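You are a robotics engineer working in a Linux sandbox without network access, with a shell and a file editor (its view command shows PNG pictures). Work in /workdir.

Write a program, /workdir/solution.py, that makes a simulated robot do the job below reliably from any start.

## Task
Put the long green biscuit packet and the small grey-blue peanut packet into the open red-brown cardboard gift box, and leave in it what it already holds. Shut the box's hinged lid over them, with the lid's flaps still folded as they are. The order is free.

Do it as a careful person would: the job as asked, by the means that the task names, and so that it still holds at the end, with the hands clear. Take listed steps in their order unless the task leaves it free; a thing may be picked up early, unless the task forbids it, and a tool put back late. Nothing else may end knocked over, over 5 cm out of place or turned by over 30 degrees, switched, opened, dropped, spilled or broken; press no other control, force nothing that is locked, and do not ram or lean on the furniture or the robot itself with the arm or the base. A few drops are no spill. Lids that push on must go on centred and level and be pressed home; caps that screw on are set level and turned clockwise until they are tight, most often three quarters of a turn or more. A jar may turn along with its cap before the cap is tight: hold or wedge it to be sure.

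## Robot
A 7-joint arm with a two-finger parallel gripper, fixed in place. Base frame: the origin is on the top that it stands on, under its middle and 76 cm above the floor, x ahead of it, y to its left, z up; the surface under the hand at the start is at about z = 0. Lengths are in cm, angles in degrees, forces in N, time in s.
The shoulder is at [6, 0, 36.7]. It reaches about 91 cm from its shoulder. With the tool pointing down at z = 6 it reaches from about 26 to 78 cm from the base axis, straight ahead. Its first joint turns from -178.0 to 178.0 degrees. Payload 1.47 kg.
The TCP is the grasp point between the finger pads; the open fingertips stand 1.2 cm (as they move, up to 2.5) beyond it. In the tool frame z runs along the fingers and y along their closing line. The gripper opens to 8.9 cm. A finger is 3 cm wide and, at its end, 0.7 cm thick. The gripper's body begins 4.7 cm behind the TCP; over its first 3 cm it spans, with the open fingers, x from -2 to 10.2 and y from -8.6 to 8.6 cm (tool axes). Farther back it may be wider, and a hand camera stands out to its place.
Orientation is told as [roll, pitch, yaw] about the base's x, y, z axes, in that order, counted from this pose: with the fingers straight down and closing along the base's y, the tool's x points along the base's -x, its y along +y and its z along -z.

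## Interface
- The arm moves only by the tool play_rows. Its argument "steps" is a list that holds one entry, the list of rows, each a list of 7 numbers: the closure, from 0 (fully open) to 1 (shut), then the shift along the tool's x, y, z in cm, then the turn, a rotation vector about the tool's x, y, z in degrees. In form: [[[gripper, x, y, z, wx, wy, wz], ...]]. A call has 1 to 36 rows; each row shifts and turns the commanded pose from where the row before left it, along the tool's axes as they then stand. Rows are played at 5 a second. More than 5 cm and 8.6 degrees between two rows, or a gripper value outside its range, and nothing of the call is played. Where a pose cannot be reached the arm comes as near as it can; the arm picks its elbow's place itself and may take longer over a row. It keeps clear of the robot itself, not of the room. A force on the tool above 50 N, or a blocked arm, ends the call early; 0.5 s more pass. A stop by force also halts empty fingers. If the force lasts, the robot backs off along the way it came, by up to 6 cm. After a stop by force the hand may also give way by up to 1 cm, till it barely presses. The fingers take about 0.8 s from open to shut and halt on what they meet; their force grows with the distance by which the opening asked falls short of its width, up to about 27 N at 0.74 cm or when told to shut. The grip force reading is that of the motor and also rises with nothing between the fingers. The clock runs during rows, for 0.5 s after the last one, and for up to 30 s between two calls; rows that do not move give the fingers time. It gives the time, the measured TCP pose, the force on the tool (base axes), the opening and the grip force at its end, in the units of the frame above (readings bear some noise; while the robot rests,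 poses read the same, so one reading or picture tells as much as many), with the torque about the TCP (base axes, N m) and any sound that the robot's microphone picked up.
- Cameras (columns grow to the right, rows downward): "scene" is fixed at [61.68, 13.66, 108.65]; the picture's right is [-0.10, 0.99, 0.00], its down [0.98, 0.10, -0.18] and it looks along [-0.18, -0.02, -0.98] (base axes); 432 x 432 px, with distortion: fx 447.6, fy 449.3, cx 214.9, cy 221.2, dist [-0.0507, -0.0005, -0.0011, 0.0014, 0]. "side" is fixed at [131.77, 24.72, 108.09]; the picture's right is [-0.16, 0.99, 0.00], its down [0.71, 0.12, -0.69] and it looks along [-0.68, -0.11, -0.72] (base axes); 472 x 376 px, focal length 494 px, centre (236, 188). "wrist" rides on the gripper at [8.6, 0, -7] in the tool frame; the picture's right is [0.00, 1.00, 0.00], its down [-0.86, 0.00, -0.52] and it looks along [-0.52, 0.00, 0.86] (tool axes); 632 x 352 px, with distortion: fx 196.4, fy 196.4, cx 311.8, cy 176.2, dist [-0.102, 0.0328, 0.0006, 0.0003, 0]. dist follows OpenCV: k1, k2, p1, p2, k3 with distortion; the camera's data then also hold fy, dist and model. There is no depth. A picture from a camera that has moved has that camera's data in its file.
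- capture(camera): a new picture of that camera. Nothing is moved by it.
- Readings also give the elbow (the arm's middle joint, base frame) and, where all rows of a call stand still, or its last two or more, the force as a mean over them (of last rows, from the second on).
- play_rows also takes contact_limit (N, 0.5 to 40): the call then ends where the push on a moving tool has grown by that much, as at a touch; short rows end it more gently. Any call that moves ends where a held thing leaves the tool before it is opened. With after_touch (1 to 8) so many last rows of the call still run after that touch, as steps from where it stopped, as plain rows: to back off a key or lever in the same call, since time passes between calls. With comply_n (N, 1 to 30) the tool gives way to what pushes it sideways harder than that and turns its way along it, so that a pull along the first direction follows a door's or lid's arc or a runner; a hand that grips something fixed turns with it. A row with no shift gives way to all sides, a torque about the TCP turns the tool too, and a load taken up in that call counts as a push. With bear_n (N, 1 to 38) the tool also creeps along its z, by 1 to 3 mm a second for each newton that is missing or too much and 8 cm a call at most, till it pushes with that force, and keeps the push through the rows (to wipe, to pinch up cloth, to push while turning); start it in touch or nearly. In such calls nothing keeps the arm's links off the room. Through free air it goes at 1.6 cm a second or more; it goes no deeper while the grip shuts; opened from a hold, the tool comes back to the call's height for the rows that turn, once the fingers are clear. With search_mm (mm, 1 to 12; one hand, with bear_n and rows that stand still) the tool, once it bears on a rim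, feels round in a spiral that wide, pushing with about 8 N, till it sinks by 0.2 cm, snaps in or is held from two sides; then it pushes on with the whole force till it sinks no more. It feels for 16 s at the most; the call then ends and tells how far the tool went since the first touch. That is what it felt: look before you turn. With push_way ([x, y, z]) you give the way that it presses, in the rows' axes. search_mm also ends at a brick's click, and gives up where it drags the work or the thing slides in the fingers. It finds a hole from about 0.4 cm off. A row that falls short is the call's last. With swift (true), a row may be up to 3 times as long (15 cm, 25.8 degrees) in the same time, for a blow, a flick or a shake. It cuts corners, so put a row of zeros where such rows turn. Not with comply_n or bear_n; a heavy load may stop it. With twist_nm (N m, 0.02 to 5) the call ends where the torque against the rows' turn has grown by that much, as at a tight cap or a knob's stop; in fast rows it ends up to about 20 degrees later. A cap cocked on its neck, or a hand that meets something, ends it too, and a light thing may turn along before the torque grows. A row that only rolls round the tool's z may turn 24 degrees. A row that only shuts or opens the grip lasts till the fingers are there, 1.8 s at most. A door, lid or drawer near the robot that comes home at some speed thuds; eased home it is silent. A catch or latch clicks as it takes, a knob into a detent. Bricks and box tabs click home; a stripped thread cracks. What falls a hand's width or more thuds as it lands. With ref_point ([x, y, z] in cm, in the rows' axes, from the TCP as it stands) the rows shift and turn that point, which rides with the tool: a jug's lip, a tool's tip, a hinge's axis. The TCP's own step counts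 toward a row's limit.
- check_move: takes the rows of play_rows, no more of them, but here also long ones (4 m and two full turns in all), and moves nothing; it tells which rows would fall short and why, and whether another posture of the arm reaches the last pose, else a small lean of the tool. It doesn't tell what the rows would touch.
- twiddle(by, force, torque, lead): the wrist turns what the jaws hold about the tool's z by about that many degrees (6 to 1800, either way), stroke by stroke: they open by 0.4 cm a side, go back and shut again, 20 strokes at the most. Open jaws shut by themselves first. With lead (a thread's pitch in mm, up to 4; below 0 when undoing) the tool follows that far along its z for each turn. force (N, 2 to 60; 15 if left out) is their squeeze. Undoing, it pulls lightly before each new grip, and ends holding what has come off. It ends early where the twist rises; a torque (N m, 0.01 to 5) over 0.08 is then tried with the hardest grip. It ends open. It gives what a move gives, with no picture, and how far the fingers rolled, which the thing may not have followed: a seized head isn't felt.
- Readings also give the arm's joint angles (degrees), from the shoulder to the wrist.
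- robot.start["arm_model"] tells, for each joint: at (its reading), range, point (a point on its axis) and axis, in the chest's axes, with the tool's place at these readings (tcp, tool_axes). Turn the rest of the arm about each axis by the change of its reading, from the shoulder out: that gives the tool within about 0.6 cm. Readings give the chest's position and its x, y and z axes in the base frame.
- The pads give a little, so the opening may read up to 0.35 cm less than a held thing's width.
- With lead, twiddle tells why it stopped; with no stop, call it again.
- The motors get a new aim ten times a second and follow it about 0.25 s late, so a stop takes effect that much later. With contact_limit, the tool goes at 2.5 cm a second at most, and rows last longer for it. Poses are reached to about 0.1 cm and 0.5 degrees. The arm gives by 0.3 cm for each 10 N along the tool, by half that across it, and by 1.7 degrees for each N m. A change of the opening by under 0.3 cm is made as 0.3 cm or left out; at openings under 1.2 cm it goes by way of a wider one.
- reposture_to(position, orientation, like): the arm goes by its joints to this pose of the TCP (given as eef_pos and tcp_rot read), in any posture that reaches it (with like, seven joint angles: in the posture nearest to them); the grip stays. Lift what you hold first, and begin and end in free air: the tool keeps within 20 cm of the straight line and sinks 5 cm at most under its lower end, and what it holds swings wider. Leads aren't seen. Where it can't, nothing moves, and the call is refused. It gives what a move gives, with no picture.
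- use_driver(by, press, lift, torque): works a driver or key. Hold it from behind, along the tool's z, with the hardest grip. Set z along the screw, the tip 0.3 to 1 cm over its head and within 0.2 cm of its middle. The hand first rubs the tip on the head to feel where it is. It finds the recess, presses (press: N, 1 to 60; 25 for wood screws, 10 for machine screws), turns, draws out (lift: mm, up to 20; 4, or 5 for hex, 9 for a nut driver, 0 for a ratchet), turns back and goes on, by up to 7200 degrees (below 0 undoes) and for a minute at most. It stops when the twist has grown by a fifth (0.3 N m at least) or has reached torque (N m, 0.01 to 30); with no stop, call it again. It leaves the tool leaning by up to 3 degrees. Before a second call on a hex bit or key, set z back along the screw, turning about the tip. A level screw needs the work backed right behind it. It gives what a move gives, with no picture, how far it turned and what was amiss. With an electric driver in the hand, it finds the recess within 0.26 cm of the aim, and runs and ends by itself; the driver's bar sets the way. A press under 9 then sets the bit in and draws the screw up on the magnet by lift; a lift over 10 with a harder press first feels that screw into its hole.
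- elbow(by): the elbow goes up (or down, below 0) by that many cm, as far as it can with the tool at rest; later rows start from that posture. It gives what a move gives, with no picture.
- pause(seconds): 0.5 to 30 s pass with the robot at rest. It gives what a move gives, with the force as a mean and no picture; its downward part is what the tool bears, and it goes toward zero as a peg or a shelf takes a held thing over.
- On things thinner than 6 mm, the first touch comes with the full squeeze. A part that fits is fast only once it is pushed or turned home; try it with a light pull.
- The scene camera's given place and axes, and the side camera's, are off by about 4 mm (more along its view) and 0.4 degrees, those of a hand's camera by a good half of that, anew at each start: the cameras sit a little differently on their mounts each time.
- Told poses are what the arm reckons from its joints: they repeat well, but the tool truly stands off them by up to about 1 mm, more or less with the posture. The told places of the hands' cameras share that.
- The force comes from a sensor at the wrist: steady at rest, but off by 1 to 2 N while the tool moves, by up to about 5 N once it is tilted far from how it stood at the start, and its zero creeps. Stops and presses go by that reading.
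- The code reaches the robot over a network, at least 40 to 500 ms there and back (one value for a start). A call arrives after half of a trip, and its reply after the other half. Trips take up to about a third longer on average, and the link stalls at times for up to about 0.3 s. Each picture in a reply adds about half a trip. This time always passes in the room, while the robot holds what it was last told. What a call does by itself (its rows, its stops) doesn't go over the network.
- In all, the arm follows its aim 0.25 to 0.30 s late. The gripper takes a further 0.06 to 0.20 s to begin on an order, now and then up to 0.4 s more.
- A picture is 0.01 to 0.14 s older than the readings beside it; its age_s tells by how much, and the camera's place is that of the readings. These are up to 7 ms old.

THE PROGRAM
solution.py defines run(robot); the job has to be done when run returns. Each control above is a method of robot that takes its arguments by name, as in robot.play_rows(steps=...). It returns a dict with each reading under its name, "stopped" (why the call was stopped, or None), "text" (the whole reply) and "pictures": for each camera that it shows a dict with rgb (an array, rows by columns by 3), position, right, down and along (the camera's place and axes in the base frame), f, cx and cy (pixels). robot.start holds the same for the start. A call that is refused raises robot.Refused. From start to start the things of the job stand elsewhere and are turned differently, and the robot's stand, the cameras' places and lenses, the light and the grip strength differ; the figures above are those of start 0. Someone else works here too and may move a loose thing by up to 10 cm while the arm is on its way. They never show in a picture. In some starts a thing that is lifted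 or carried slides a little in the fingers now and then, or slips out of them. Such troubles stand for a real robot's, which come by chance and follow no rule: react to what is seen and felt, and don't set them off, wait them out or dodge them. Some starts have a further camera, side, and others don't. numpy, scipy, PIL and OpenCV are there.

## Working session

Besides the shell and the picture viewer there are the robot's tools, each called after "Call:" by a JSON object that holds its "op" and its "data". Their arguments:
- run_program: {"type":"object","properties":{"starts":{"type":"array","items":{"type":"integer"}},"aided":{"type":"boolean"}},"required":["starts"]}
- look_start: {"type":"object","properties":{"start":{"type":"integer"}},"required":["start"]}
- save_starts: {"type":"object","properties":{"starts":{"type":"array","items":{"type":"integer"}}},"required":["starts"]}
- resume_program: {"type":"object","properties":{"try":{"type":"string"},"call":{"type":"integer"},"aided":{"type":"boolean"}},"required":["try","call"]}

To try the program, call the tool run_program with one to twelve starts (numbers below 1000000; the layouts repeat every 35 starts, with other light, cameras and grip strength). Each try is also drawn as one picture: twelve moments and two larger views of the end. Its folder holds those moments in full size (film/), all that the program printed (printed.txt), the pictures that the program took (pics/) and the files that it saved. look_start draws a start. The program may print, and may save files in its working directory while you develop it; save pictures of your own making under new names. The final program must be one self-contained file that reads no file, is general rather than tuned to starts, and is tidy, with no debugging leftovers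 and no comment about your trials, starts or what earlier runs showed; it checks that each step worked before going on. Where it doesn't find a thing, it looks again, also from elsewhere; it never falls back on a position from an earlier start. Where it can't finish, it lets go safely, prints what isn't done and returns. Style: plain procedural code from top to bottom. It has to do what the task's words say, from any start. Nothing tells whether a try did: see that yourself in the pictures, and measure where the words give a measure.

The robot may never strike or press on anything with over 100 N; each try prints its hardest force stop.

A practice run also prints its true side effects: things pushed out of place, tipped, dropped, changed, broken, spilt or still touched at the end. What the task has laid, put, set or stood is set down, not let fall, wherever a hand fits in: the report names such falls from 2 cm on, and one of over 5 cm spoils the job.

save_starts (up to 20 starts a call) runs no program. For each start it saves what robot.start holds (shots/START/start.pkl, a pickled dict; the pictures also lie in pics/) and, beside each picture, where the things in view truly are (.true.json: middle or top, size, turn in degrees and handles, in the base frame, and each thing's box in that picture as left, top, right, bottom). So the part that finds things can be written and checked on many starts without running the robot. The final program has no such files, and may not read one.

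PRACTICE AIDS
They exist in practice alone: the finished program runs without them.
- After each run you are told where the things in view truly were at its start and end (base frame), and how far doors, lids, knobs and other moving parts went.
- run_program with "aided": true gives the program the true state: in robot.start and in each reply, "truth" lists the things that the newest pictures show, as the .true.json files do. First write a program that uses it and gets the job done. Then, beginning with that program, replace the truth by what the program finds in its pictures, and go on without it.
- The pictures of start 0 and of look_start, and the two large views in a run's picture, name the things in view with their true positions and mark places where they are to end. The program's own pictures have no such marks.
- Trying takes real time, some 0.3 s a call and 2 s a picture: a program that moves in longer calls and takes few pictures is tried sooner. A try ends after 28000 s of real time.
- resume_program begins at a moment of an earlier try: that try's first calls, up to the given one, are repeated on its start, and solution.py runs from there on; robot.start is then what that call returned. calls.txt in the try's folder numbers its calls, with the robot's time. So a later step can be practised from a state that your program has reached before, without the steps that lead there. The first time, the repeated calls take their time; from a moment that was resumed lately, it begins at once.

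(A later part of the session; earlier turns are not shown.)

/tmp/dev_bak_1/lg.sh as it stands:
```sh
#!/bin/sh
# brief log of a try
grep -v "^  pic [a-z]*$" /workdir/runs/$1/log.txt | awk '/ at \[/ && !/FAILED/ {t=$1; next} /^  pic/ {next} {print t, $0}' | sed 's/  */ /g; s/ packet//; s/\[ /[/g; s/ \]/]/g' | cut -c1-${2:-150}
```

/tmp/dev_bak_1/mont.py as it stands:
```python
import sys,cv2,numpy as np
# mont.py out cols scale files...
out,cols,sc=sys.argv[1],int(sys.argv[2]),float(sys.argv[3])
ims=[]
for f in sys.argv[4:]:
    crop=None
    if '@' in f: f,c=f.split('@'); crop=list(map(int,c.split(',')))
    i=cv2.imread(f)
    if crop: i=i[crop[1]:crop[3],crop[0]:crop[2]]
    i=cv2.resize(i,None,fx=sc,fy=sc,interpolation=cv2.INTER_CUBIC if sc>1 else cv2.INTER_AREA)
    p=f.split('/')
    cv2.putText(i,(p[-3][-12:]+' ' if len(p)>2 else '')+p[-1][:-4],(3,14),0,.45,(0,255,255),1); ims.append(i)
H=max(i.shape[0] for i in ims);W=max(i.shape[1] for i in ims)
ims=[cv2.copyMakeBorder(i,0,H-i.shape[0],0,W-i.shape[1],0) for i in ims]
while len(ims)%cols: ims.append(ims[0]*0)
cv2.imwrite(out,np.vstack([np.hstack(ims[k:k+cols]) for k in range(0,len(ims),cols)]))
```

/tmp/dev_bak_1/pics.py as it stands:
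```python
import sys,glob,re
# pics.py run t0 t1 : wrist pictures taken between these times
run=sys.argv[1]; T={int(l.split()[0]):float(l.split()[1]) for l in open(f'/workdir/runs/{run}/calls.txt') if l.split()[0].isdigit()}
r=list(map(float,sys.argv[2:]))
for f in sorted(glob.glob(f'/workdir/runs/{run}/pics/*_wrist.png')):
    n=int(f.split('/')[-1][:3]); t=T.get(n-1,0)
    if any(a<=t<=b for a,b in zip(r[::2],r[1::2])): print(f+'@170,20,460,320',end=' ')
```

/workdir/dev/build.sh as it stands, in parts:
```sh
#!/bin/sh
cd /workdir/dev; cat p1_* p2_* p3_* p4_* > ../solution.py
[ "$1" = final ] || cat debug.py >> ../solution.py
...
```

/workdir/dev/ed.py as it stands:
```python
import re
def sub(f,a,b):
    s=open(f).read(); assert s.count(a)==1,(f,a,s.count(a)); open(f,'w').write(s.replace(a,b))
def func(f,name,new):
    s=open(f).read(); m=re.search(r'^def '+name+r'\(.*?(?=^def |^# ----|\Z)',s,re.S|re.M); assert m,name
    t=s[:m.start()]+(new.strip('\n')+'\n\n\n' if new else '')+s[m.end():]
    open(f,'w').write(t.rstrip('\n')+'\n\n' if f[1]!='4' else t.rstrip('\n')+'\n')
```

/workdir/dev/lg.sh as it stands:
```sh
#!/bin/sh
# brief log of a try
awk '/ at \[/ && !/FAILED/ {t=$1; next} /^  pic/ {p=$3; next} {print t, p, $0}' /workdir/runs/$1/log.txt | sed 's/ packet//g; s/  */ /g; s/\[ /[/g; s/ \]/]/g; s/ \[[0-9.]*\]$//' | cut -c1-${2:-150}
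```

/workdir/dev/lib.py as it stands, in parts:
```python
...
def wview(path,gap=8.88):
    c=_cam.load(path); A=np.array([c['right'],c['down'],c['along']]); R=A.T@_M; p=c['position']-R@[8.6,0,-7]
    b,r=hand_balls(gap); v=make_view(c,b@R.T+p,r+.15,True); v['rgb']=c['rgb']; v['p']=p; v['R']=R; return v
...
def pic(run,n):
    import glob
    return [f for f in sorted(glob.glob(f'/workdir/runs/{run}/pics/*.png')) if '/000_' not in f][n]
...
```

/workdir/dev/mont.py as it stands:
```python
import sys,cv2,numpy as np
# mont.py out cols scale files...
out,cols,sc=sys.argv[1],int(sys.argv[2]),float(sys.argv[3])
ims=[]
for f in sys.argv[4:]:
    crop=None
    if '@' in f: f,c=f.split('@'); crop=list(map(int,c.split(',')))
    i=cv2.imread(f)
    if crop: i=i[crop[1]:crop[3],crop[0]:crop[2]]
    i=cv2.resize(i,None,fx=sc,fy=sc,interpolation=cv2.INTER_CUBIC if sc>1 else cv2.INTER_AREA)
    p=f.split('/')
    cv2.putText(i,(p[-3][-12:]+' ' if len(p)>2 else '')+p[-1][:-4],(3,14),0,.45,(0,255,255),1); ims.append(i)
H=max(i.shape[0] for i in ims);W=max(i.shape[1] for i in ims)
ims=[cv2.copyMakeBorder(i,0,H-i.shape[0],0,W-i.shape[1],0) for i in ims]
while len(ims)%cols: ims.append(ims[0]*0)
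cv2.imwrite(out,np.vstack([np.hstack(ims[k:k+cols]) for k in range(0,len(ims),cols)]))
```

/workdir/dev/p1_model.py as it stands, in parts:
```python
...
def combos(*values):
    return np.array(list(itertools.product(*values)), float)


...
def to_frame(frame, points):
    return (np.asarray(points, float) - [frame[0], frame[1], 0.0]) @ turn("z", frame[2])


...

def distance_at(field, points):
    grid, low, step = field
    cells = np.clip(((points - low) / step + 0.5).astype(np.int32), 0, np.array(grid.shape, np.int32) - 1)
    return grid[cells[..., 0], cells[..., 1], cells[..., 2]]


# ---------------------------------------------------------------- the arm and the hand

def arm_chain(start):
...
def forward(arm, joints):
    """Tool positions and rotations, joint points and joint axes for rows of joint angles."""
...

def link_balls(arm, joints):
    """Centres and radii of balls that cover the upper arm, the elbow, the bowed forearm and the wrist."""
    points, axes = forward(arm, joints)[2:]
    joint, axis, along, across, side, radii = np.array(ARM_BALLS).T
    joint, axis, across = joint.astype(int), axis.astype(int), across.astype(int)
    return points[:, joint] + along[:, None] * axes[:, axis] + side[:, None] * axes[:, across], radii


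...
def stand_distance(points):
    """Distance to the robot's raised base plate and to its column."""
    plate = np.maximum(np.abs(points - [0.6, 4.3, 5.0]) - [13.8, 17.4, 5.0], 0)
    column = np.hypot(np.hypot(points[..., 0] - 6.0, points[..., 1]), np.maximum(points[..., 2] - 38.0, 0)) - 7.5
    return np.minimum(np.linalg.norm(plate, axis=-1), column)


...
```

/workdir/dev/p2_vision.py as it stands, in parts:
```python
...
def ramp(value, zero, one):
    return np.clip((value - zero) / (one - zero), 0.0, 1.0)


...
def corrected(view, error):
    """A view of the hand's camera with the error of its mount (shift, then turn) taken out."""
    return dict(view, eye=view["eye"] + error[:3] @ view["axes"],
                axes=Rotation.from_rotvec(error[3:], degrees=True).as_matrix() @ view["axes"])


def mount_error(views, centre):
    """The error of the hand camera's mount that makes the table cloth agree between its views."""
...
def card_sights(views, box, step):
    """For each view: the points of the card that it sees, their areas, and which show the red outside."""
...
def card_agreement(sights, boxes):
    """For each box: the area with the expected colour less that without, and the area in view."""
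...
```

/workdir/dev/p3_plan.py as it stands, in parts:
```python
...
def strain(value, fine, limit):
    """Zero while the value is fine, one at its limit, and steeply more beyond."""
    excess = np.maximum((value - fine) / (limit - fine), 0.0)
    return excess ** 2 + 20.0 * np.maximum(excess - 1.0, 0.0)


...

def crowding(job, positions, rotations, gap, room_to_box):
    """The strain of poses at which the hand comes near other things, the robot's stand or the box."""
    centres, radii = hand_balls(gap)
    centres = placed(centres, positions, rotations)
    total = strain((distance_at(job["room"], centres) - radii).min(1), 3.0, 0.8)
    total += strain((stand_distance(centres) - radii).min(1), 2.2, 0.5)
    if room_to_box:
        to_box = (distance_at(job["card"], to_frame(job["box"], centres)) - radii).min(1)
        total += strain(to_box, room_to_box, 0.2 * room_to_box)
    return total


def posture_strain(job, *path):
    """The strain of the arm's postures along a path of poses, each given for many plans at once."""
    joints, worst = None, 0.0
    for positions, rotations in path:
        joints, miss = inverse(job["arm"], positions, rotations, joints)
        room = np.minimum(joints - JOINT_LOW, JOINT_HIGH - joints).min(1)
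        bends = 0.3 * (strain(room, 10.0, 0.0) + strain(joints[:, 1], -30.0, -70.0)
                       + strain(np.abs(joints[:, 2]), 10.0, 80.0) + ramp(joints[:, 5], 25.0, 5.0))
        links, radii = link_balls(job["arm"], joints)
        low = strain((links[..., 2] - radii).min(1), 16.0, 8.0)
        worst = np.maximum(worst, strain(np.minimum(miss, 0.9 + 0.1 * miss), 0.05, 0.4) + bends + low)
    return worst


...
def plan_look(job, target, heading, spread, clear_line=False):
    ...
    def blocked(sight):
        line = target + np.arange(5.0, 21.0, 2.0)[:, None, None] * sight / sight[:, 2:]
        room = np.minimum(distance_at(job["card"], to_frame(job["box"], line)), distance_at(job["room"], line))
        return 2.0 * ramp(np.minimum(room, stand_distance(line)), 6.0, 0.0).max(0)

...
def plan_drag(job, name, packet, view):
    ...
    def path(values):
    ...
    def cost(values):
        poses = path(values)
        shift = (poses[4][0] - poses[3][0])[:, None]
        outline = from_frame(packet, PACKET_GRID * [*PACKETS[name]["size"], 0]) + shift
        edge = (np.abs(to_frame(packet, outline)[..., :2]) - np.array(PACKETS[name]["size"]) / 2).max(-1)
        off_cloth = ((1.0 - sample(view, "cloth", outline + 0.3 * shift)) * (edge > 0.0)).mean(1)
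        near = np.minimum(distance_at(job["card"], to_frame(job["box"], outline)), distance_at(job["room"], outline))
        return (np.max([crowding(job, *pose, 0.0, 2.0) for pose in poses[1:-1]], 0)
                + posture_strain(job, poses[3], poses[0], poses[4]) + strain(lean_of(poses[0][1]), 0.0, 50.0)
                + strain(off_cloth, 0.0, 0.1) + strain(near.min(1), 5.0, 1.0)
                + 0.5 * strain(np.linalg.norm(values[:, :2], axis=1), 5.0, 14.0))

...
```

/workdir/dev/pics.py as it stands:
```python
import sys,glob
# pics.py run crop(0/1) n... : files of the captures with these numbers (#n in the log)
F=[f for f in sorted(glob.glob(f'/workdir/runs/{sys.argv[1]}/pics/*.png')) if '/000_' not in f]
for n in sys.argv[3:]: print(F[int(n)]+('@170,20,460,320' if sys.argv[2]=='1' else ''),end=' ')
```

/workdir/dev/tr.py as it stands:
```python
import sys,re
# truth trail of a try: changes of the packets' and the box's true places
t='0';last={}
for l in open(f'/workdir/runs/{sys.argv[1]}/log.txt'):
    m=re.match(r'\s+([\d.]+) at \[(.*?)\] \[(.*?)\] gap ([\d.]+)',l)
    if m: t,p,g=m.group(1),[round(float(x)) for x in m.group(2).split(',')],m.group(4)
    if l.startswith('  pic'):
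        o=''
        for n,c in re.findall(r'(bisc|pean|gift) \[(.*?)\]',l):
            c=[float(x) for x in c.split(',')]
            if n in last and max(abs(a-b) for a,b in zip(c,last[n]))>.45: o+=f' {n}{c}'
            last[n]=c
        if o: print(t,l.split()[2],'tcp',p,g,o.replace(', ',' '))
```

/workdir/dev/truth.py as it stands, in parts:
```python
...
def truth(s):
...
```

View /tmp/m.png

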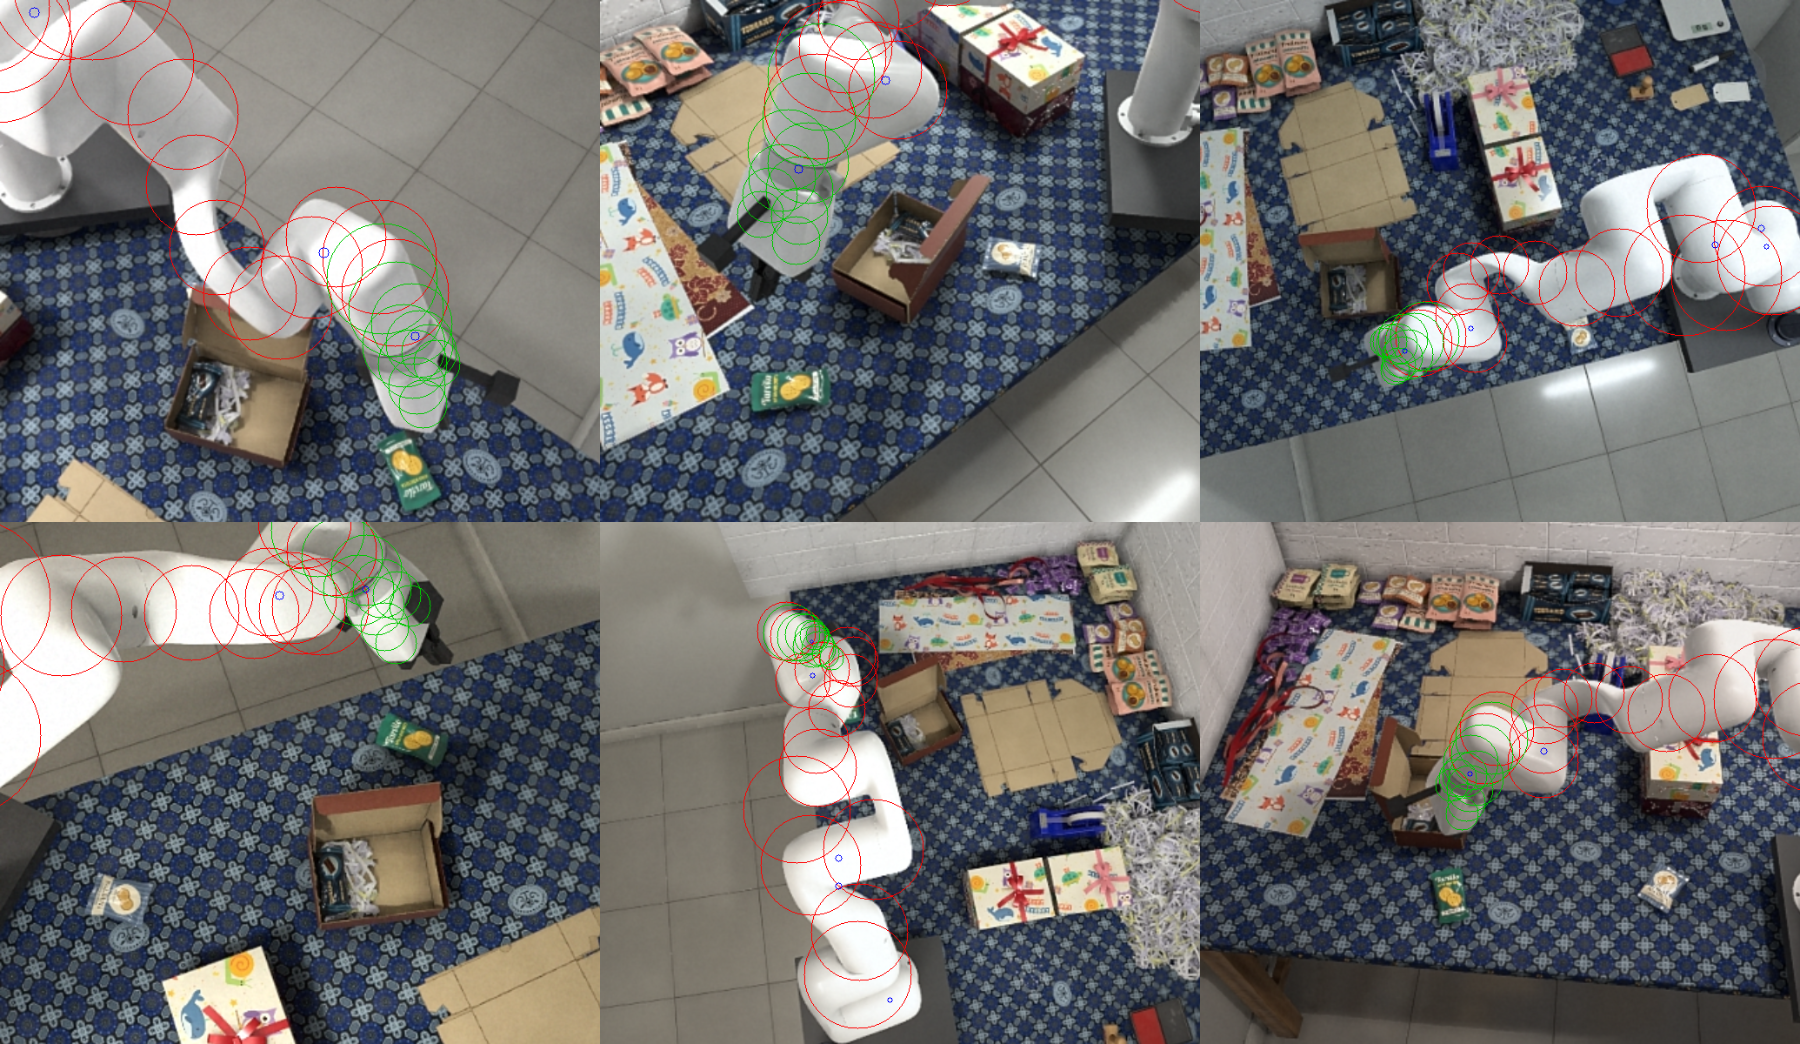

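```bash
cd /workdir/dev; cat > /tmp/e.py <<'EOF'
import sys,re; sys.path.insert(0,'/workdir/dev')
from ed import *
func('p1_model.py','link_balls','''
def link_balls(arm, joints):
    """Centres and radii of balls that cover the upper arm, the elbow, the bowed forearm and the wrist."""
    points, axes = forward(arm, joints)[2:]
    centres = [points[:, k] + along * axes[:, k] + across * axes[:, (k + 1) % 7] for k, along, across, _ in ARM_BALLS]
    return np.stack(centres, 1), np.array(ARM_BALLS)[:, 3]
''')
s=open('p1_model.py').read()
s=re.sub(r'# Each ball:.*?\)\]\n','''# Balls that cover the arm: a joint, the way from it along its axis and along the next joint's, and the radius.
ARM_BALLS = [(2, -22, 0, 9.0), (2, -10, 0, 7.0), (3, 1, 0, 7.0), (3, -8, 0, 6.0), (3, -8, 8, 7.0), (4, -25, 0, 6.0),
             (4, -18, 0, 5.0), (4, -13, -4, 4.5), (4, -8, -7, 4.3), (4, -3, -8, 4.3), (4, 0, -7, 4.9),
             (4, 0, -2, 4.9), (4, 0, 2, 4.9), (6, -11, 0, 5.0)]
''',s,flags=re.S); open('p1_model.py','w').write(s)
func('p1_model.py','distance_at','''
def distance_at(field, points):
    grid, low, step = field
    cells = ((points - low) / step).astype(np.float32)
    inside = np.clip(cells, 0, np.float32(grid.shape) - 1)
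    beyond = np.einsum("...k,...k", cells - inside, cells - inside) * step ** 2
    return np.sqrt(grid[tuple(np.moveaxis((inside + 0.5).astype(np.int32), -1, 0))] ** 2 + beyond)
''')
sub('p3_plan.py','''def crowding(''','''def free_room(job, points):
    """The distance of points to the box and to the other things that have been seen."""
    if job["box"] is None:
        return points[..., 2]
    return np.minimum(distance_at(job["card"], to_frame(job["box"], points)), distance_at(job["room"], points))


def crowding(''')
sub('p3_plan.py','''        low = strain((links[..., 2] - radii).min(1), 16.0, 8.0)
''','''        low = strain((links[..., 2] - radii).min(1), 16.0, 8.0) + strain((free_room(job, links) - radii).min(1), 6.0, 2.0)
''')
sub('p3_plan.py','''        room = np.minimum(distance_at(job["card"], to_frame(job["box"], line)), distance_at(job["room"], line))
        return 2.0 * ramp(np.minimum(room, stand_distance(line)), 6.0, 0.0).max(0)''','''        return 2.0 * ramp(np.minimum(free_room(job, line), stand_distance(line)), 6.0, 0.0).max(0)''')
sub('p3_plan.py','''        near = np.minimum(distance_at(job["card"], to_frame(job["box"], outline)), distance_at(job["room"], outline))
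''','')
sub('p3_plan.py','strain(near.min(1), 5.0, 1.0)','strain(free_room(job, outline).min(1), 5.0, 1.0)')
EOF
python3 /tmp/e.py
cat > t11.py <<'EOF'
from lib import *
import glob
def fit2(views, box, mode, steps=(1.2,.6,.3,.15,.07)):
    box, moves = np.array(box, float), combos([0, -1, 1], [0, -1, 1], [0, -5, 5], [0])
    for step in steps:
        for _ in range(8):
            groups = [box + step * (moves + [0, 0, 0, swing]) for swing in ((0,) if mode=='fix' else (0, -5, 5))]
            score, total = np.hstack([card_agreement(card_sights(views, group[0], max(0.35, step)), group) for group in groups])
            boxes = np.vstack(groups)
            q = score if mode=='fix' else score/np.maximum(total,1)
            if mode=='prior': q=q-.004*np.minimum(np.abs(boxes[:,3]-100),10)
            best=q.argmax(); box = boxes[best]
            if best == 0: break
    return box, score[best] / max(total[best], 120.0)
if __name__=='__main__':
  E={}
  for d in sorted(glob.glob('../runs/01[13]_*')):
    run=d.split('/')[-1]; box=truth(int(run.split('start')[1])%35)[0]
    V=[wview(pic(run,n)) for n in (3,4,5,6)]; e=mount_error(V,box); V=[corrected(v,e) for v in V]; o=run
    for mode in ('fix','ratio','prior'):
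        b,q=fit2(V,box+[.6,-.5,2,0],mode); er=np.r_[to_frame(box,[*b[:2],0])[:2],b[2:]-box[2:]]; o+=f' {er.round(1)} {q:.2f}'; E.setdefault(mode,[]).append(er)
    print(o,e.round(1))
  for m in E: print(m,np.mean(E[m],0),np.std(E[m],0))
EOF
python3 t11.py
```

```text
011_start17 [0.3 0.1 0.1 0. ] 0.91 [ 0.4  0.9 -0.2 -3.8] 0.90 [ 0.3  0.4  0.1 -1.1] 0.91 [0. 0. 0. 0. 0. 0.]
011_start18 [0.1 0.  0.1 0. ] 0.91 [ 0.2  0.7 -0.2 -3. ] 0.92 [ 0.1  0.1  0.1 -0.4] 0.91 [ 0.1  0.3  0.1 -0.2 -0.2  0.1]
011_start19 [ 0.3 -0.  -0.2  0. ] 0.93 [ 0.3  0.7 -0.2 -3.4] 0.94 [ 0.4  0.  -0.2 -0.4] 0.94 [ 0.1  0.1  0.1  0.1 -0.1  0.1]
011_start20 [ 0.1 -0.1  0.5  0. ] 0.89 [  0.2   5.2   0.2 -21.8] 0.82 [  0.2   5.2   0.2 -21.8] 0.82 [0.2 0.2 0.2 0.2 0.  0.2]
011_start21 [ 0.1 -0.   0.1  0. ] 0.93 [ 0.   0.9 -0.2 -4.2] 0.94 [ 0.1  0.3  0.1 -1.5] 0.94 [ 0.2  0.  -0.1  0.2  0.1 -0. ]
011_start23 [0.3 0.1 0.5 0. ] 0.89 [ 0.3 -0.   0.8  1.5] 0.94 [ 0.3 -0.   0.8  1.5] 0.94 [ 0.1  0.   0.2  0.2 -0.3  0.8]
011_start26 [ 0.1 -0.   0.1  0. ] 0.85 [  0.1   3.3   0.1 -14.3] 0.72 [  0.1   3.3   0.1 -14.3] 0.72 [ 0.1 -0.1 -0.   0.  -0.   0. ]
011_start29 [ 0.1 -0.  -0.2  0. ] 0.93 [  0.2   5.7  -0.2 -23. ] 0.79 [ 0.1  1.  -0.2 -4.4] 0.94 [-0.   0.1 -0.3  0.1  0.  -0.2]
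011_start3 [ 0.   0.4 -0.2  0. ] 0.94 [  0.2   6.3  -0.6 -24.1] 0.72 [ 0.1  1.  -0.2 -3. ] 0.94 [ 0.2  0.1  0.6  0.5 -0.1  0.2]
011_start7 [ 0.3 -0.   0.5  0. ] 0.92 [  0.2   5.3   0.1 -21.6] 0.85 [ 0.2  0.8  0.5 -3.8] 0.94 [ 0.2 -0.1  0.2 -0.  -0.3  0. ]
013_start100 [0.2 0.2 0.4 0. ] 0.94 [  0.2   6.1   0.1 -24.4] 0.78 [  0.2   6.1   0.1 -24.4] 0.78 [ 0.   0.1  0.  -0.1 -0.2  0.2]
013_start73 [ 0.1  0.3 -0.2  0. ] 0.93 [ 0.2  1.  -0.2 -3.4] 0.94 [ 0.2  1.  -0.2 -3.3] 0.94 [ 0.2  0.1 -0.   0.2 -0.2  0.3]
013_start77 [ 0.3 -0.1  0.5  0. ] 0.89 [  0.2   6.7   0.1 -27.8] 0.66 [ 0.3  1.3  0.1 -6.4] 0.91 [ 0.1 -0.1 -0.3 -0.1 -0.1  0. ]
013_start87 [-0.1 -0.2 -0.2  0. ] 0.87 [ -0.1   7.1  -0.6 -29.4] 0.66 [-0.1  0.9 -0.2 -4.5] 0.89 [ 0.3 -0.   0.5  0.6  0.4  0.1]
013_start91 [0.1 0.1 0.1 0. ] 0.95 [  0.1   7.2   0.1 -28.5] 0.69 [-0.   1.2  0.1 -4.5] 0.96 [-0.   0.  -0.1 -0.  -0.1 -0.3]
013_start93 [ 0.3  0.1 -0.2  0. ] 0.92 [ 0.3  0.1 -0.2  0.3] 0.92 [ 0.3  0.1 -0.2  0.3] 0.92 [ 0.  -0.3  0.7  0.1 -0.  -0.2]
013_start96 [0.1 0.1 0.2 0. ] 0.87 [  0.1   2.9   0.2 -12. ] 0.76 [  0.1   2.9   0.2 -12. ] 0.76 [ 0.2  0.1  0.1  0.2  0.2 -0. ]
013_start97 [ 0.  -0.1 -0.6  0. ] 0.90 [  0.    6.4  -0.6 -26.2] 0.79 [  0.    6.4  -0.6 -26.2] 0.79 [ 0.1 -0.2  0.3 -0.1  0.2 -0.1]
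013_start98 [0.2 0.3 0.5 0. ] 0.95 [  0.1   3.1   0.1 -12. ] 0.89 [ 0.2  0.8  0.2 -2.3] 0.95 [ 0.4  0.2  0.4 -0.1  0.1 -0.2]
013_start99 [ 0.1 -0.   0.1  0. ] 0.92 [ 0.1  1.3  0.1 -5.7] 0.94 [ 0.1  1.3  0.1 -5.7] 0.94 [ 0.1  0.3  0.3  0.1  0.4 -0.1]
fix [0.15 0.06 0.08 0.  ] [0.11 0.14 0.33 0.  ]
ratio [  0.17   3.55  -0.09 -14.33] [ 0.12  2.6   0.34 10.65]
prior [ 0.16  1.71  0.03 -6.91] [0.12 1.96 0.3  8.16]
```

```bash
cd /workdir/dev; python3 tr.py 013_start91;  ./lg.sh 013_start91 150 | grep -v 'right_colour\|in_reach\|lies_at\|fit_lid' | cut -c1-120 | head -50 | tail -42; python3 tr.py 013_start100;  ./lg.sh 013_start100 150 | grep -v 'right_colour\|in_reach\|fit_lid\|find_boxes' | cut -c1-120 | tail -52
```

```text
82.5 #13 tcp [54, 60, 28] 0.0  bisc[55.1 59.8 0.8]
109.9 #21 tcp [54, 60, 8] 3.2  bisc[54.9 60.1 5.9]
119.4 #22 tcp [62, 37, 28] 3.2  bisc[61.9 37.4 25.6]
133.0 #27 tcp [42, 41, 28] 3.2  bisc[42.1 41.6 25.4]
136.4 #28 tcp [54, 20, 28] 3.2  bisc[53.5 19.8 25.3]
146.3 #29 tcp [62, 37, 28] 3.17  bisc[60.8 32.9 3.8]
178.5 #39 tcp [26, 16, 3] 3.37  pean[25.2 16.3 1.5]
180.4 #40 tcp [26, 17, 8] 3.37  pean[25.5 16.4 6.5]
182.0 #41 tcp [26, 17, 11] 3.37  pean[25.7 16.4 10.0]
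191.5 #42 tcp [27, 17, 28] 7.23  pean[25.2 16.6 0.9]
212.9 #49 tcp [26, 17, 3] 3.4  pean[25.2 16.8 1.4]
214.8 #50 tcp [26, 17, 8] 3.4  pean[25.5 16.8 6.4]
216.3 #51 tcp [26, 17, 11] 3.4  pean[25.7 16.8 9.9]
226.0 #52 tcp [27, 17, 28] 7.19  pean[25.2 17.1 0.9]
246.8 #59 tcp [26, 17, 3] 3.4  pean[25.1 17.3 1.4]
248.6 #60 tcp [26, 18, 8] 3.4  pean[25.4 17.4 6.4]
250.2 #61 tcp [26, 18, 11] 3.4  pean[25.7 17.4 9.9]
260.9 #62 tcp [60, 37, 28] 3.4  pean[60.1 37.1 26.6]
278.2 #64 tcp [27, 18, 28] 7.19  pean[25.2 17.6 0.9]
299.1 #71 tcp [26, 18, 3] 3.37  pean[25.2 17.9 1.4]
301.0 #72 tcp [26, 18, 8] 3.37  pean[25.5 17.9 6.5]
302.6 #73 tcp [26, 18, 11] 3.37  pean[25.8 17.9 10.0]
312.2 #74 tcp [28, 18, 28] 7.23  pean[25.2 18.2 0.9]
333.1 #81 tcp [26, 18, 3] 3.4  pean[25.2 18.3 1.4]
335.0 #82 tcp [26, 19, 8] 3.4  pean[25.5 18.3 6.4]
336.7 #83 tcp [26, 19, 11] 3.4  pean[25.7 18.4 10.0]
346.5 #84 tcp [27, 19, 28] 7.19  pean[25.4 18.6 0.9]
368.2 #91 tcp [26, 19, 3] 3.37  pean[25.2 18.8 1.4]
370.1 #92 tcp [26, 19, 8] 3.37  pean[25.5 18.8 6.5]
371.6 #93 tcp [26, 19, 11] 3.37  pean[25.5 18.7 10.0]
381.2 #94 tcp [27, 19, 28] 7.16  pean[25.4 19.1 0.9]
404.9 #101 tcp [26, 19, 3] 3.4  pean[25.4 19.2 1.4]
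406.8 #102 tcp [26, 19, 8] 3.4  pean[25.7 19.2 6.5]
408.4 #103 tcp [26, 19, 11] 3.4  pean[25.9 19.3 10.0]
418.2 #104 tcp [27, 19, 28] 7.19  pean[25.4 19.6 0.9]
441.2 #111 tcp [26, 20, 3] 3.37  pean[25.4 19.9 1.5]
443.1 #112 tcp [26, 20, 8] 3.37  pean[25.5 19.9 6.5]
454.1 #113 tcp [60, 37, 28] 3.37  pean[60.1 37.3 26.7]
464.0 #116 tcp [60, 37, 5] 3.37  pean[60.1 37.4 3.6]
471.1 #117 tcp [56, 40, 28] 7.16  pean[60.6 38.2 2.0]
517.0 #127 tcp [61, 32, 28] 0.0  bisc[60.4 33.9 2.3] pean[60.7 39.0 1.8]
39.2 #11 awkward 12.80
39.2 #11 plan_drag (biscuit [66.85 55.4 94. 1.3]) -> ((([46.72 50.96 28.] <3>) ([59.52 53.78 11.65] <3>) ([63.43 54.65 6
68.9 #12 fit_packet (biscuit [66.85 55.4 94. 1.3] 3.00) -> ([66.8 55.2 92. 1.3] 0.57)
82.5 #15 find_packets (biscuit) -> (([55. 60.6 100. 1.3] 0.70) ([24.4 16.2 120. 1.3] 0.30) ([44.8 16.2 140. 1.3] 0.25) (
89.8 #17 fit_packet (biscuit [55. 60.6 100. 1.3] 14.00) -> ([55.3 60.1 92. 1.3] 0.80)
89.8 #17 fit_packet (biscuit [55. 60.6 100. 1.3] 14.00) -> ([55.3 60.1 92. 1.3] 0.79)
89.8 #17 plan_transfer (biscuit [55.3 60.1 92. 1.3]) -> ([184.8 21.01 -3.2 0.12 3.69 -0.31 2.72 -91.96 1.53 -9.02] 2.25)
96.6 #18 fit_box 1 ([58.68 35.93 34.45 89.1] 0.84) before 92/147 after 124
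96.6 #18 box_moved () -> False
99.5 #19 fit_packet (biscuit [55.3 60.1 92. 1.3] 3.00) -> ([55.1 59.65 94. 1.3] 0.75)
109.9 #21 held [0.03 0.03 -0.02] swing 0.4 q 0.96
112.2 #21 plan_place (biscuit <15>) -> ([3.55 -0.05 2.49 90.97 24.54 0.82] 0.89)
119.4 #22 held [-0.02 -0.05 -0.1] swing 2.1 q 0.73
119.4 #23 fit_box 1 ([57.56 37.73 34. 86.5] 0.28) before -8/55 after 33
119.4 #23 box_moved () -> True
119.4 #26 find_boxes (101.50) -> (([58.7 36.5 36. 93.5] 0.67) ([58.7 36.5 36. 93.5] 0.67) ([58.7 36.5 36. 93.5] 0.67) ([
136.4 #28 fit_box 2 ([58.55 35.97 31.5 93.4] 0.84) before 128/200 after 167
136.4 #28 inspect_box ([58.7 36.5 36. 93.5]) -> ({} {})
136.4 #28 plan_place (biscuit <15>) -> ([3.4 -0.05 2.98 92.1 33.29 2.7] 1.24)
146.3 #29 held [1.67 0.29 0.95] swing -1.8 q 0.19
148.2 #30 held [0.58 0.8 -0.69] swing 1.5 q 0.27
150.4 #30 lay_in_box (biscuit) -> False
152.2 #31 fit_packet (biscuit [58.55 35.97 31.5 93.4] 6.00 -0.70) -> ([60.95 32.92 180. 1.3] 0.72)
152.2 #31_in_box (biscuit) -> [0.45 -3.85 148.5 1.3]
152.2 #34 find_packets (peanut) -> (([25. 16.2 280. 1.3] 0.79) ([27.4 -37.2 300. 1.3] 0.51) ([32.2 -6. 180. 1.3] 0.49) (
161.9 #36 fit_packet (peanut [25. 16.2 280. 1.3] 14.00) -> ([25.4 16.35 282. 1.3] 0.84)
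161.9 #36 fit_packet (peanut [25. 16.2 280. 1.3] 14.00) -> ([25.4 16.35 284. 1.3] 0.86)
161.9 #36 plan_transfer (peanut [25.4 16.35 284. 1.3]) -> ([-0.25 -10.55 0.25 0.32 1.83 0.16 3.05 -92.25 -10.02 -0.03] 1
167.8 #37 box_moved () -> False
170.1 #38 fit_packet (peanut [25.4 16.35 284. 1.3] 3.00) -> ([25.2 15.9 282. 1.3] 0.80)
180.4 #40 held [0.03 -0.02 -0.03] swing 0.0 q 0.48
182.0 #41 held [-0.63 0.05 0.59] swing 0.4 q 0.56
191.5 #44 find_packets (peanut) -> (([25. 16.8 280. 1.3] 0.82) ([27.4 -37.8 320. 1.3] 0.52) ([17.2 -46.8 120. 1.3] 0.48)
196.8 #46 fit_packet (peanut [25. 16.8 280. 1.3] 14.00) -> ([25.4 16.8 282. 1.3] 0.84)
196.8 #46 fit_packet (peanut [25. 16.8 280. 1.3] 14.00) -> ([25.4 16.8 284. 1.3] 0.85)
196.8 #46 plan_transfer (peanut [25.4 16.8 284. 1.3]) -> ([-0.08 -11.22 -0.68 0.32 1.86 0.46 3.14 -93.86 -13.72 -1.49] 1
202.3 #47 box_moved () -> False
204.6 #48 fit_packet (peanut [25.4 16.8 284. 1.3] 3.00) -> ([25.2 16.35 284. 1.3] 0.76)
214.8 #50 held [0.36 0.03 -0.34] swing -0.2 q 0.43
216.3 #51 held [-0.53 -0.01 0.53] swing 0.2 q 0.51
226.0 #54 find_packets (peanut) -> (([25. 17.4 280. 1.3] 0.81) ([27.4 -37.8 320. 1.3] 0.50) ([17.2 -46.8 120. 1.3] 0.49)
231.2 #56 fit_packet (peanut [25. 17.4 280. 1.3] 14.00) -> ([25.4 17.3 282. 1.3] 0.85)
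58.3 #15 tcp [47, -34, 8] 3.12  bisc[46.7 -34.0 5.9]
71.3 #16 tcp [26, -57, 28] 3.12  bisc[25.8 -57.0 26.1]
81.1 #19 tcp [26, -57, 5] 3.12  bisc[25.8 -57.0 2.6]
88.3 #20 tcp [32, -56, 28] 6.19  bisc[25.6 -57.2 1.0]
130.0 #27 tcp [22, -20, 28] 0.0  pean[20.6 -18.9 0.8]
152.2 #34 tcp [21, -19, 3] 3.33  pean[20.6 -19.0 1.6]
154.2 #35 tcp [21, -19, 8] 3.33  pean[20.7 -19.1 6.6]
155.7 #36 tcp [21, -19, 11] 3.33  pean[20.9 -19.1 10.1]
167.7 #37 tcp [28, -55, 28] 3.33  pean[28.0 -55.0 26.7]
187.4 #39 tcp [22, -20, 28] 7.2  pean[20.8 -18.7 0.9]
208.6 #46 tcp [21, -19, 3] 3.36  pean[20.7 -18.8 1.5]
210.4 #47 tcp [21, -19, 8] 3.36  pean[20.8 -18.8 6.5]
212.2 #48 tcp [21, -19, 11] 3.36  pean[20.8 -18.8 10.0]
224.1 #49 tcp [27, -54, 28] 3.36  pean[27.4 -54.5 26.7]
243.3 #51 tcp [21, -19, 28] 7.16  pean[20.8 -18.6 0.9]
263.4 #58 tcp [21, -19, 3] 3.25  pean[20.7 -18.7 1.5]
265.3 #59 tcp [21, -19, 8] 3.25  pean[20.8 -18.7 6.5]
267.0 #60 tcp [21, -19, 11] 3.25  pean[20.8 -18.7 10.0]
276.6 #61 tcp [21, -19, 28] 7.24  pean[20.9 -18.9 0.9]
296.9 #68 tcp [21, -19, 3] 3.33  pean[20.8 -19.1 1.6]
298.8 #69 tcp [21, -19, 8] 3.33  pean[21.0 -19.1 6.6]
300.3 #70 tcp [21, -19, 11] 3.33  pean[21.2 -19.2 10.1]
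312.1 #71 tcp [28, -55, 28] 3.33  pean[27.9 -54.9 26.7]
321.6 #74 tcp [28, -55, 6] 3.33  pean[27.9 -54.8 4.9]
329.3 #75 tcp [32, -56, 28] 7.2  pean[27.7 -54.8 2.8]
136.4 #31 plan_transfer (peanut [20.75 -19. 240. 1.3]) -> ([-0.33 -7.97 0.1 0.25 0.69 0.79 4.36 -88.41 -6.46 -4.8] 2.74)
142.1 #32 box_moved () -> False
144.4 #33 fit_packet (peanut [20.75 -19. 240. 1.3] 3.00) -> ([20.55 -19.05 238. 1.3] 0.84)
144.4 #33 lies_at (peanut [20.75 -19. 240. 1.3]) -> True
154.2 #35 held [-0.02 -0.01 -0.02] swing 0.2 q 0.63
155.7 #36 held [-0.02 0.08 0.09] swing -0.4 q 0.69
159.4 #36 plan_place (peanut <15>) -> ([0.74 0.83 4.3 -88.49 -5.85 -5.88] 2.27)
167.7 #37 held [0.76 -0.09 -0.8] swing -0.7 q 0.42
169.8 #38 held [0.01 -0.03 0.06] swing 0.0 q 0.94
172.1 #38 lay_in_box (peanut) -> False
187.4 #41 find_packets (peanut) -> (([20.2 -19.2 240. 1.3] 0.84) ([52.6 -71.4 280. 1.3] 0.52) ([4. -53.4 40. 1.3] 0.44) 
192.2 #43 fit_packet (peanut [20.2 -19.2 240. 1.3] 14.00) -> ([20.9 -18.8 242. 1.3] 0.88)
192.2 #43 fit_packet (peanut [20.2 -19.2 240. 1.3] 14.00) -> ([20.9 -18.8 244. 1.3] 0.89)
192.2 #43 plan_transfer (peanut [20.9 -18.8 244. 1.3]) -> ([-0.13 -5.87 0.01 0.04 0.68 0.69 4.33 -89.01 -5.59 -5.04] 2.7
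197.9 #44 box_moved () -> False
200.2 #45 fit_packet (peanut [20.9 -18.8 244. 1.3] 3.00) -> ([20.55 -18.7 242. 1.3] 0.83)
200.2 #45 lies_at (peanut [20.9 -18.8 244. 1.3]) -> True
210.4 #47 held [-0.49 0.06 0.38] swing 0.8 q 0.64
212.2 #48 held [0.26 0.04 -0.13] swing -0.7 q 0.74
215.8 #48 plan_place (peanut <15>) -> ([0.59 0.54 4.18 -90.36 -2.08 -8.17] 2.22)
224.1 #49 held [0.3 0.01 -0.49] swing -0.3 q 0.36
226.1 #50 held [-0.05 0. 0.06] swing 0.0 q 0.95
228.1 #50 lay_in_box (peanut) -> False
243.3 #53 find_packets (peanut) -> (([20.2 -19.2 240. 1.3] 0.82) ([52.6 -71.4 280. 1.3] 0.52) ([15.4 -28.2 280. 1.3] 0.4
247.9 #55 fit_packet (peanut [20.2 -19.2 240. 1.3] 14.00) -> ([20.85 -18.8 246. 1.3] 0.88)
247.9 #55 fit_packet (peanut [20.2 -19.2 240. 1.3] 14.00) -> ([20.9 -18.8 248. 1.3] 0.89)
247.9 #55 plan_transfer (peanut [20.9 -18.8 248. 1.3]) -> ([0.37 -5.35 -0.31 0.12 0.68 0.49 4.42 -90.83 -4.58 -5.74] 2.7
253.2 #56 box_moved () -> False
255.5 #57 fit_packet (peanut [20.9 -18.8 248. 1.3] 3.00) -> ([20.7 -18.7 246. 1.3] 0.83)
255.5 #57 lies_at (peanut [20.9 -18.8 248. 1.3]) -> True
265.3 #59 held [-0.04 0.04 -0.01] swing 0.2 q 0.60
267.0 #60 held [-0. 0. 0.04] swing -0.1 q 0.65
276.6 #63 find_packets (peanut) -> (([20.2 -19.2 240. 1.3] 0.81) ([52.6 -71.4 280. 1.3] 0.52) ([-31.4 -75. 100. 1.3] 0.4
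281.4 #65 fit_packet (peanut [20.2 -19.2 240. 1.3] 14.00) -> ([20.85 -19.2 248. 1.3] 0.88)
281.4 #65 fit_packet (peanut [20.2 -19.2 240. 1.3] 14.00) -> ([20.85 -19.05 252. 1.3] 0.89)
281.4 #65 plan_transfer (peanut [20.85 -19.05 252. 1.3]) -> ([0.21 -6.25 0.24 0.44 0.71 0.06 4.41 -89.19 -4.71 -4.27] 2.
287.0 #66 box_moved () -> False
289.3 #67 fit_packet (peanut [20.85 -19.05 252. 1.3] 3.00) -> ([20.65 -19.1 248. 1.3] 0.83)
289.3 #67 lies_at (peanut [20.85 -19.05 252. 1.3]) -> True
298.8 #69 held [-0.08 0.04 0.13] swing -0.1 q 0.69
300.3 #70 held [-0.06 0.03 0.08] swing -0.2 q 0.78
304.0 #70 plan_place (peanut <15>) -> ([0.71 0.85 4.3 -88.69 -5.57 -5.91] 2.26)
312.1 #71 held [0.03 -0.05 -0.32] swing 0.2 q 0.46
314.1 #72 held [-0.03 0.01 0.] swing 0.1 q 0.95
316.1 #73 box_moved () -> False
327.2 #74 lay_in_box (peanut) -> True
329.3 #75 fit_packet (peanut [27.6 -54.08 244. 100.] 6.00 -0.70) -> ([27.75 -54.88 60. 4.3] 0.90)
329.3 #75_in_box (peanut) -> [0.65 0.49 -184. 4.3]
329.3 #75 plan_lid () -> ([0.02 11. -90.36 -0.01 -0.04] 0.00)
333.7 #76 fit_box 1 ([26.92 -53.71 244.05 103.] 0.54) before 62/69 after 65
333.7 #76 box_moved () -> False
338.3 #76 348.4 at [23.85, -52.29, 8.97] [0.0, 0.1, -26.2] gap 0.0 F [-0.4, -0.2, 1.5] J [-68, 36, -4, 108, 4, 35, 132] 
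```

```bash
cd /workdir/dev; python3 mont.py /tmp/m.png 6 1.0 $(python3 pics.py 013_start91 1 39 40 41 61 62 113) $(python3 pics.py 013_start100 1 34 35 36 37 48 49) $(python3 pics.py 013_start91 1 20 21 22 27 28 29)
```

```text
(no output)
```

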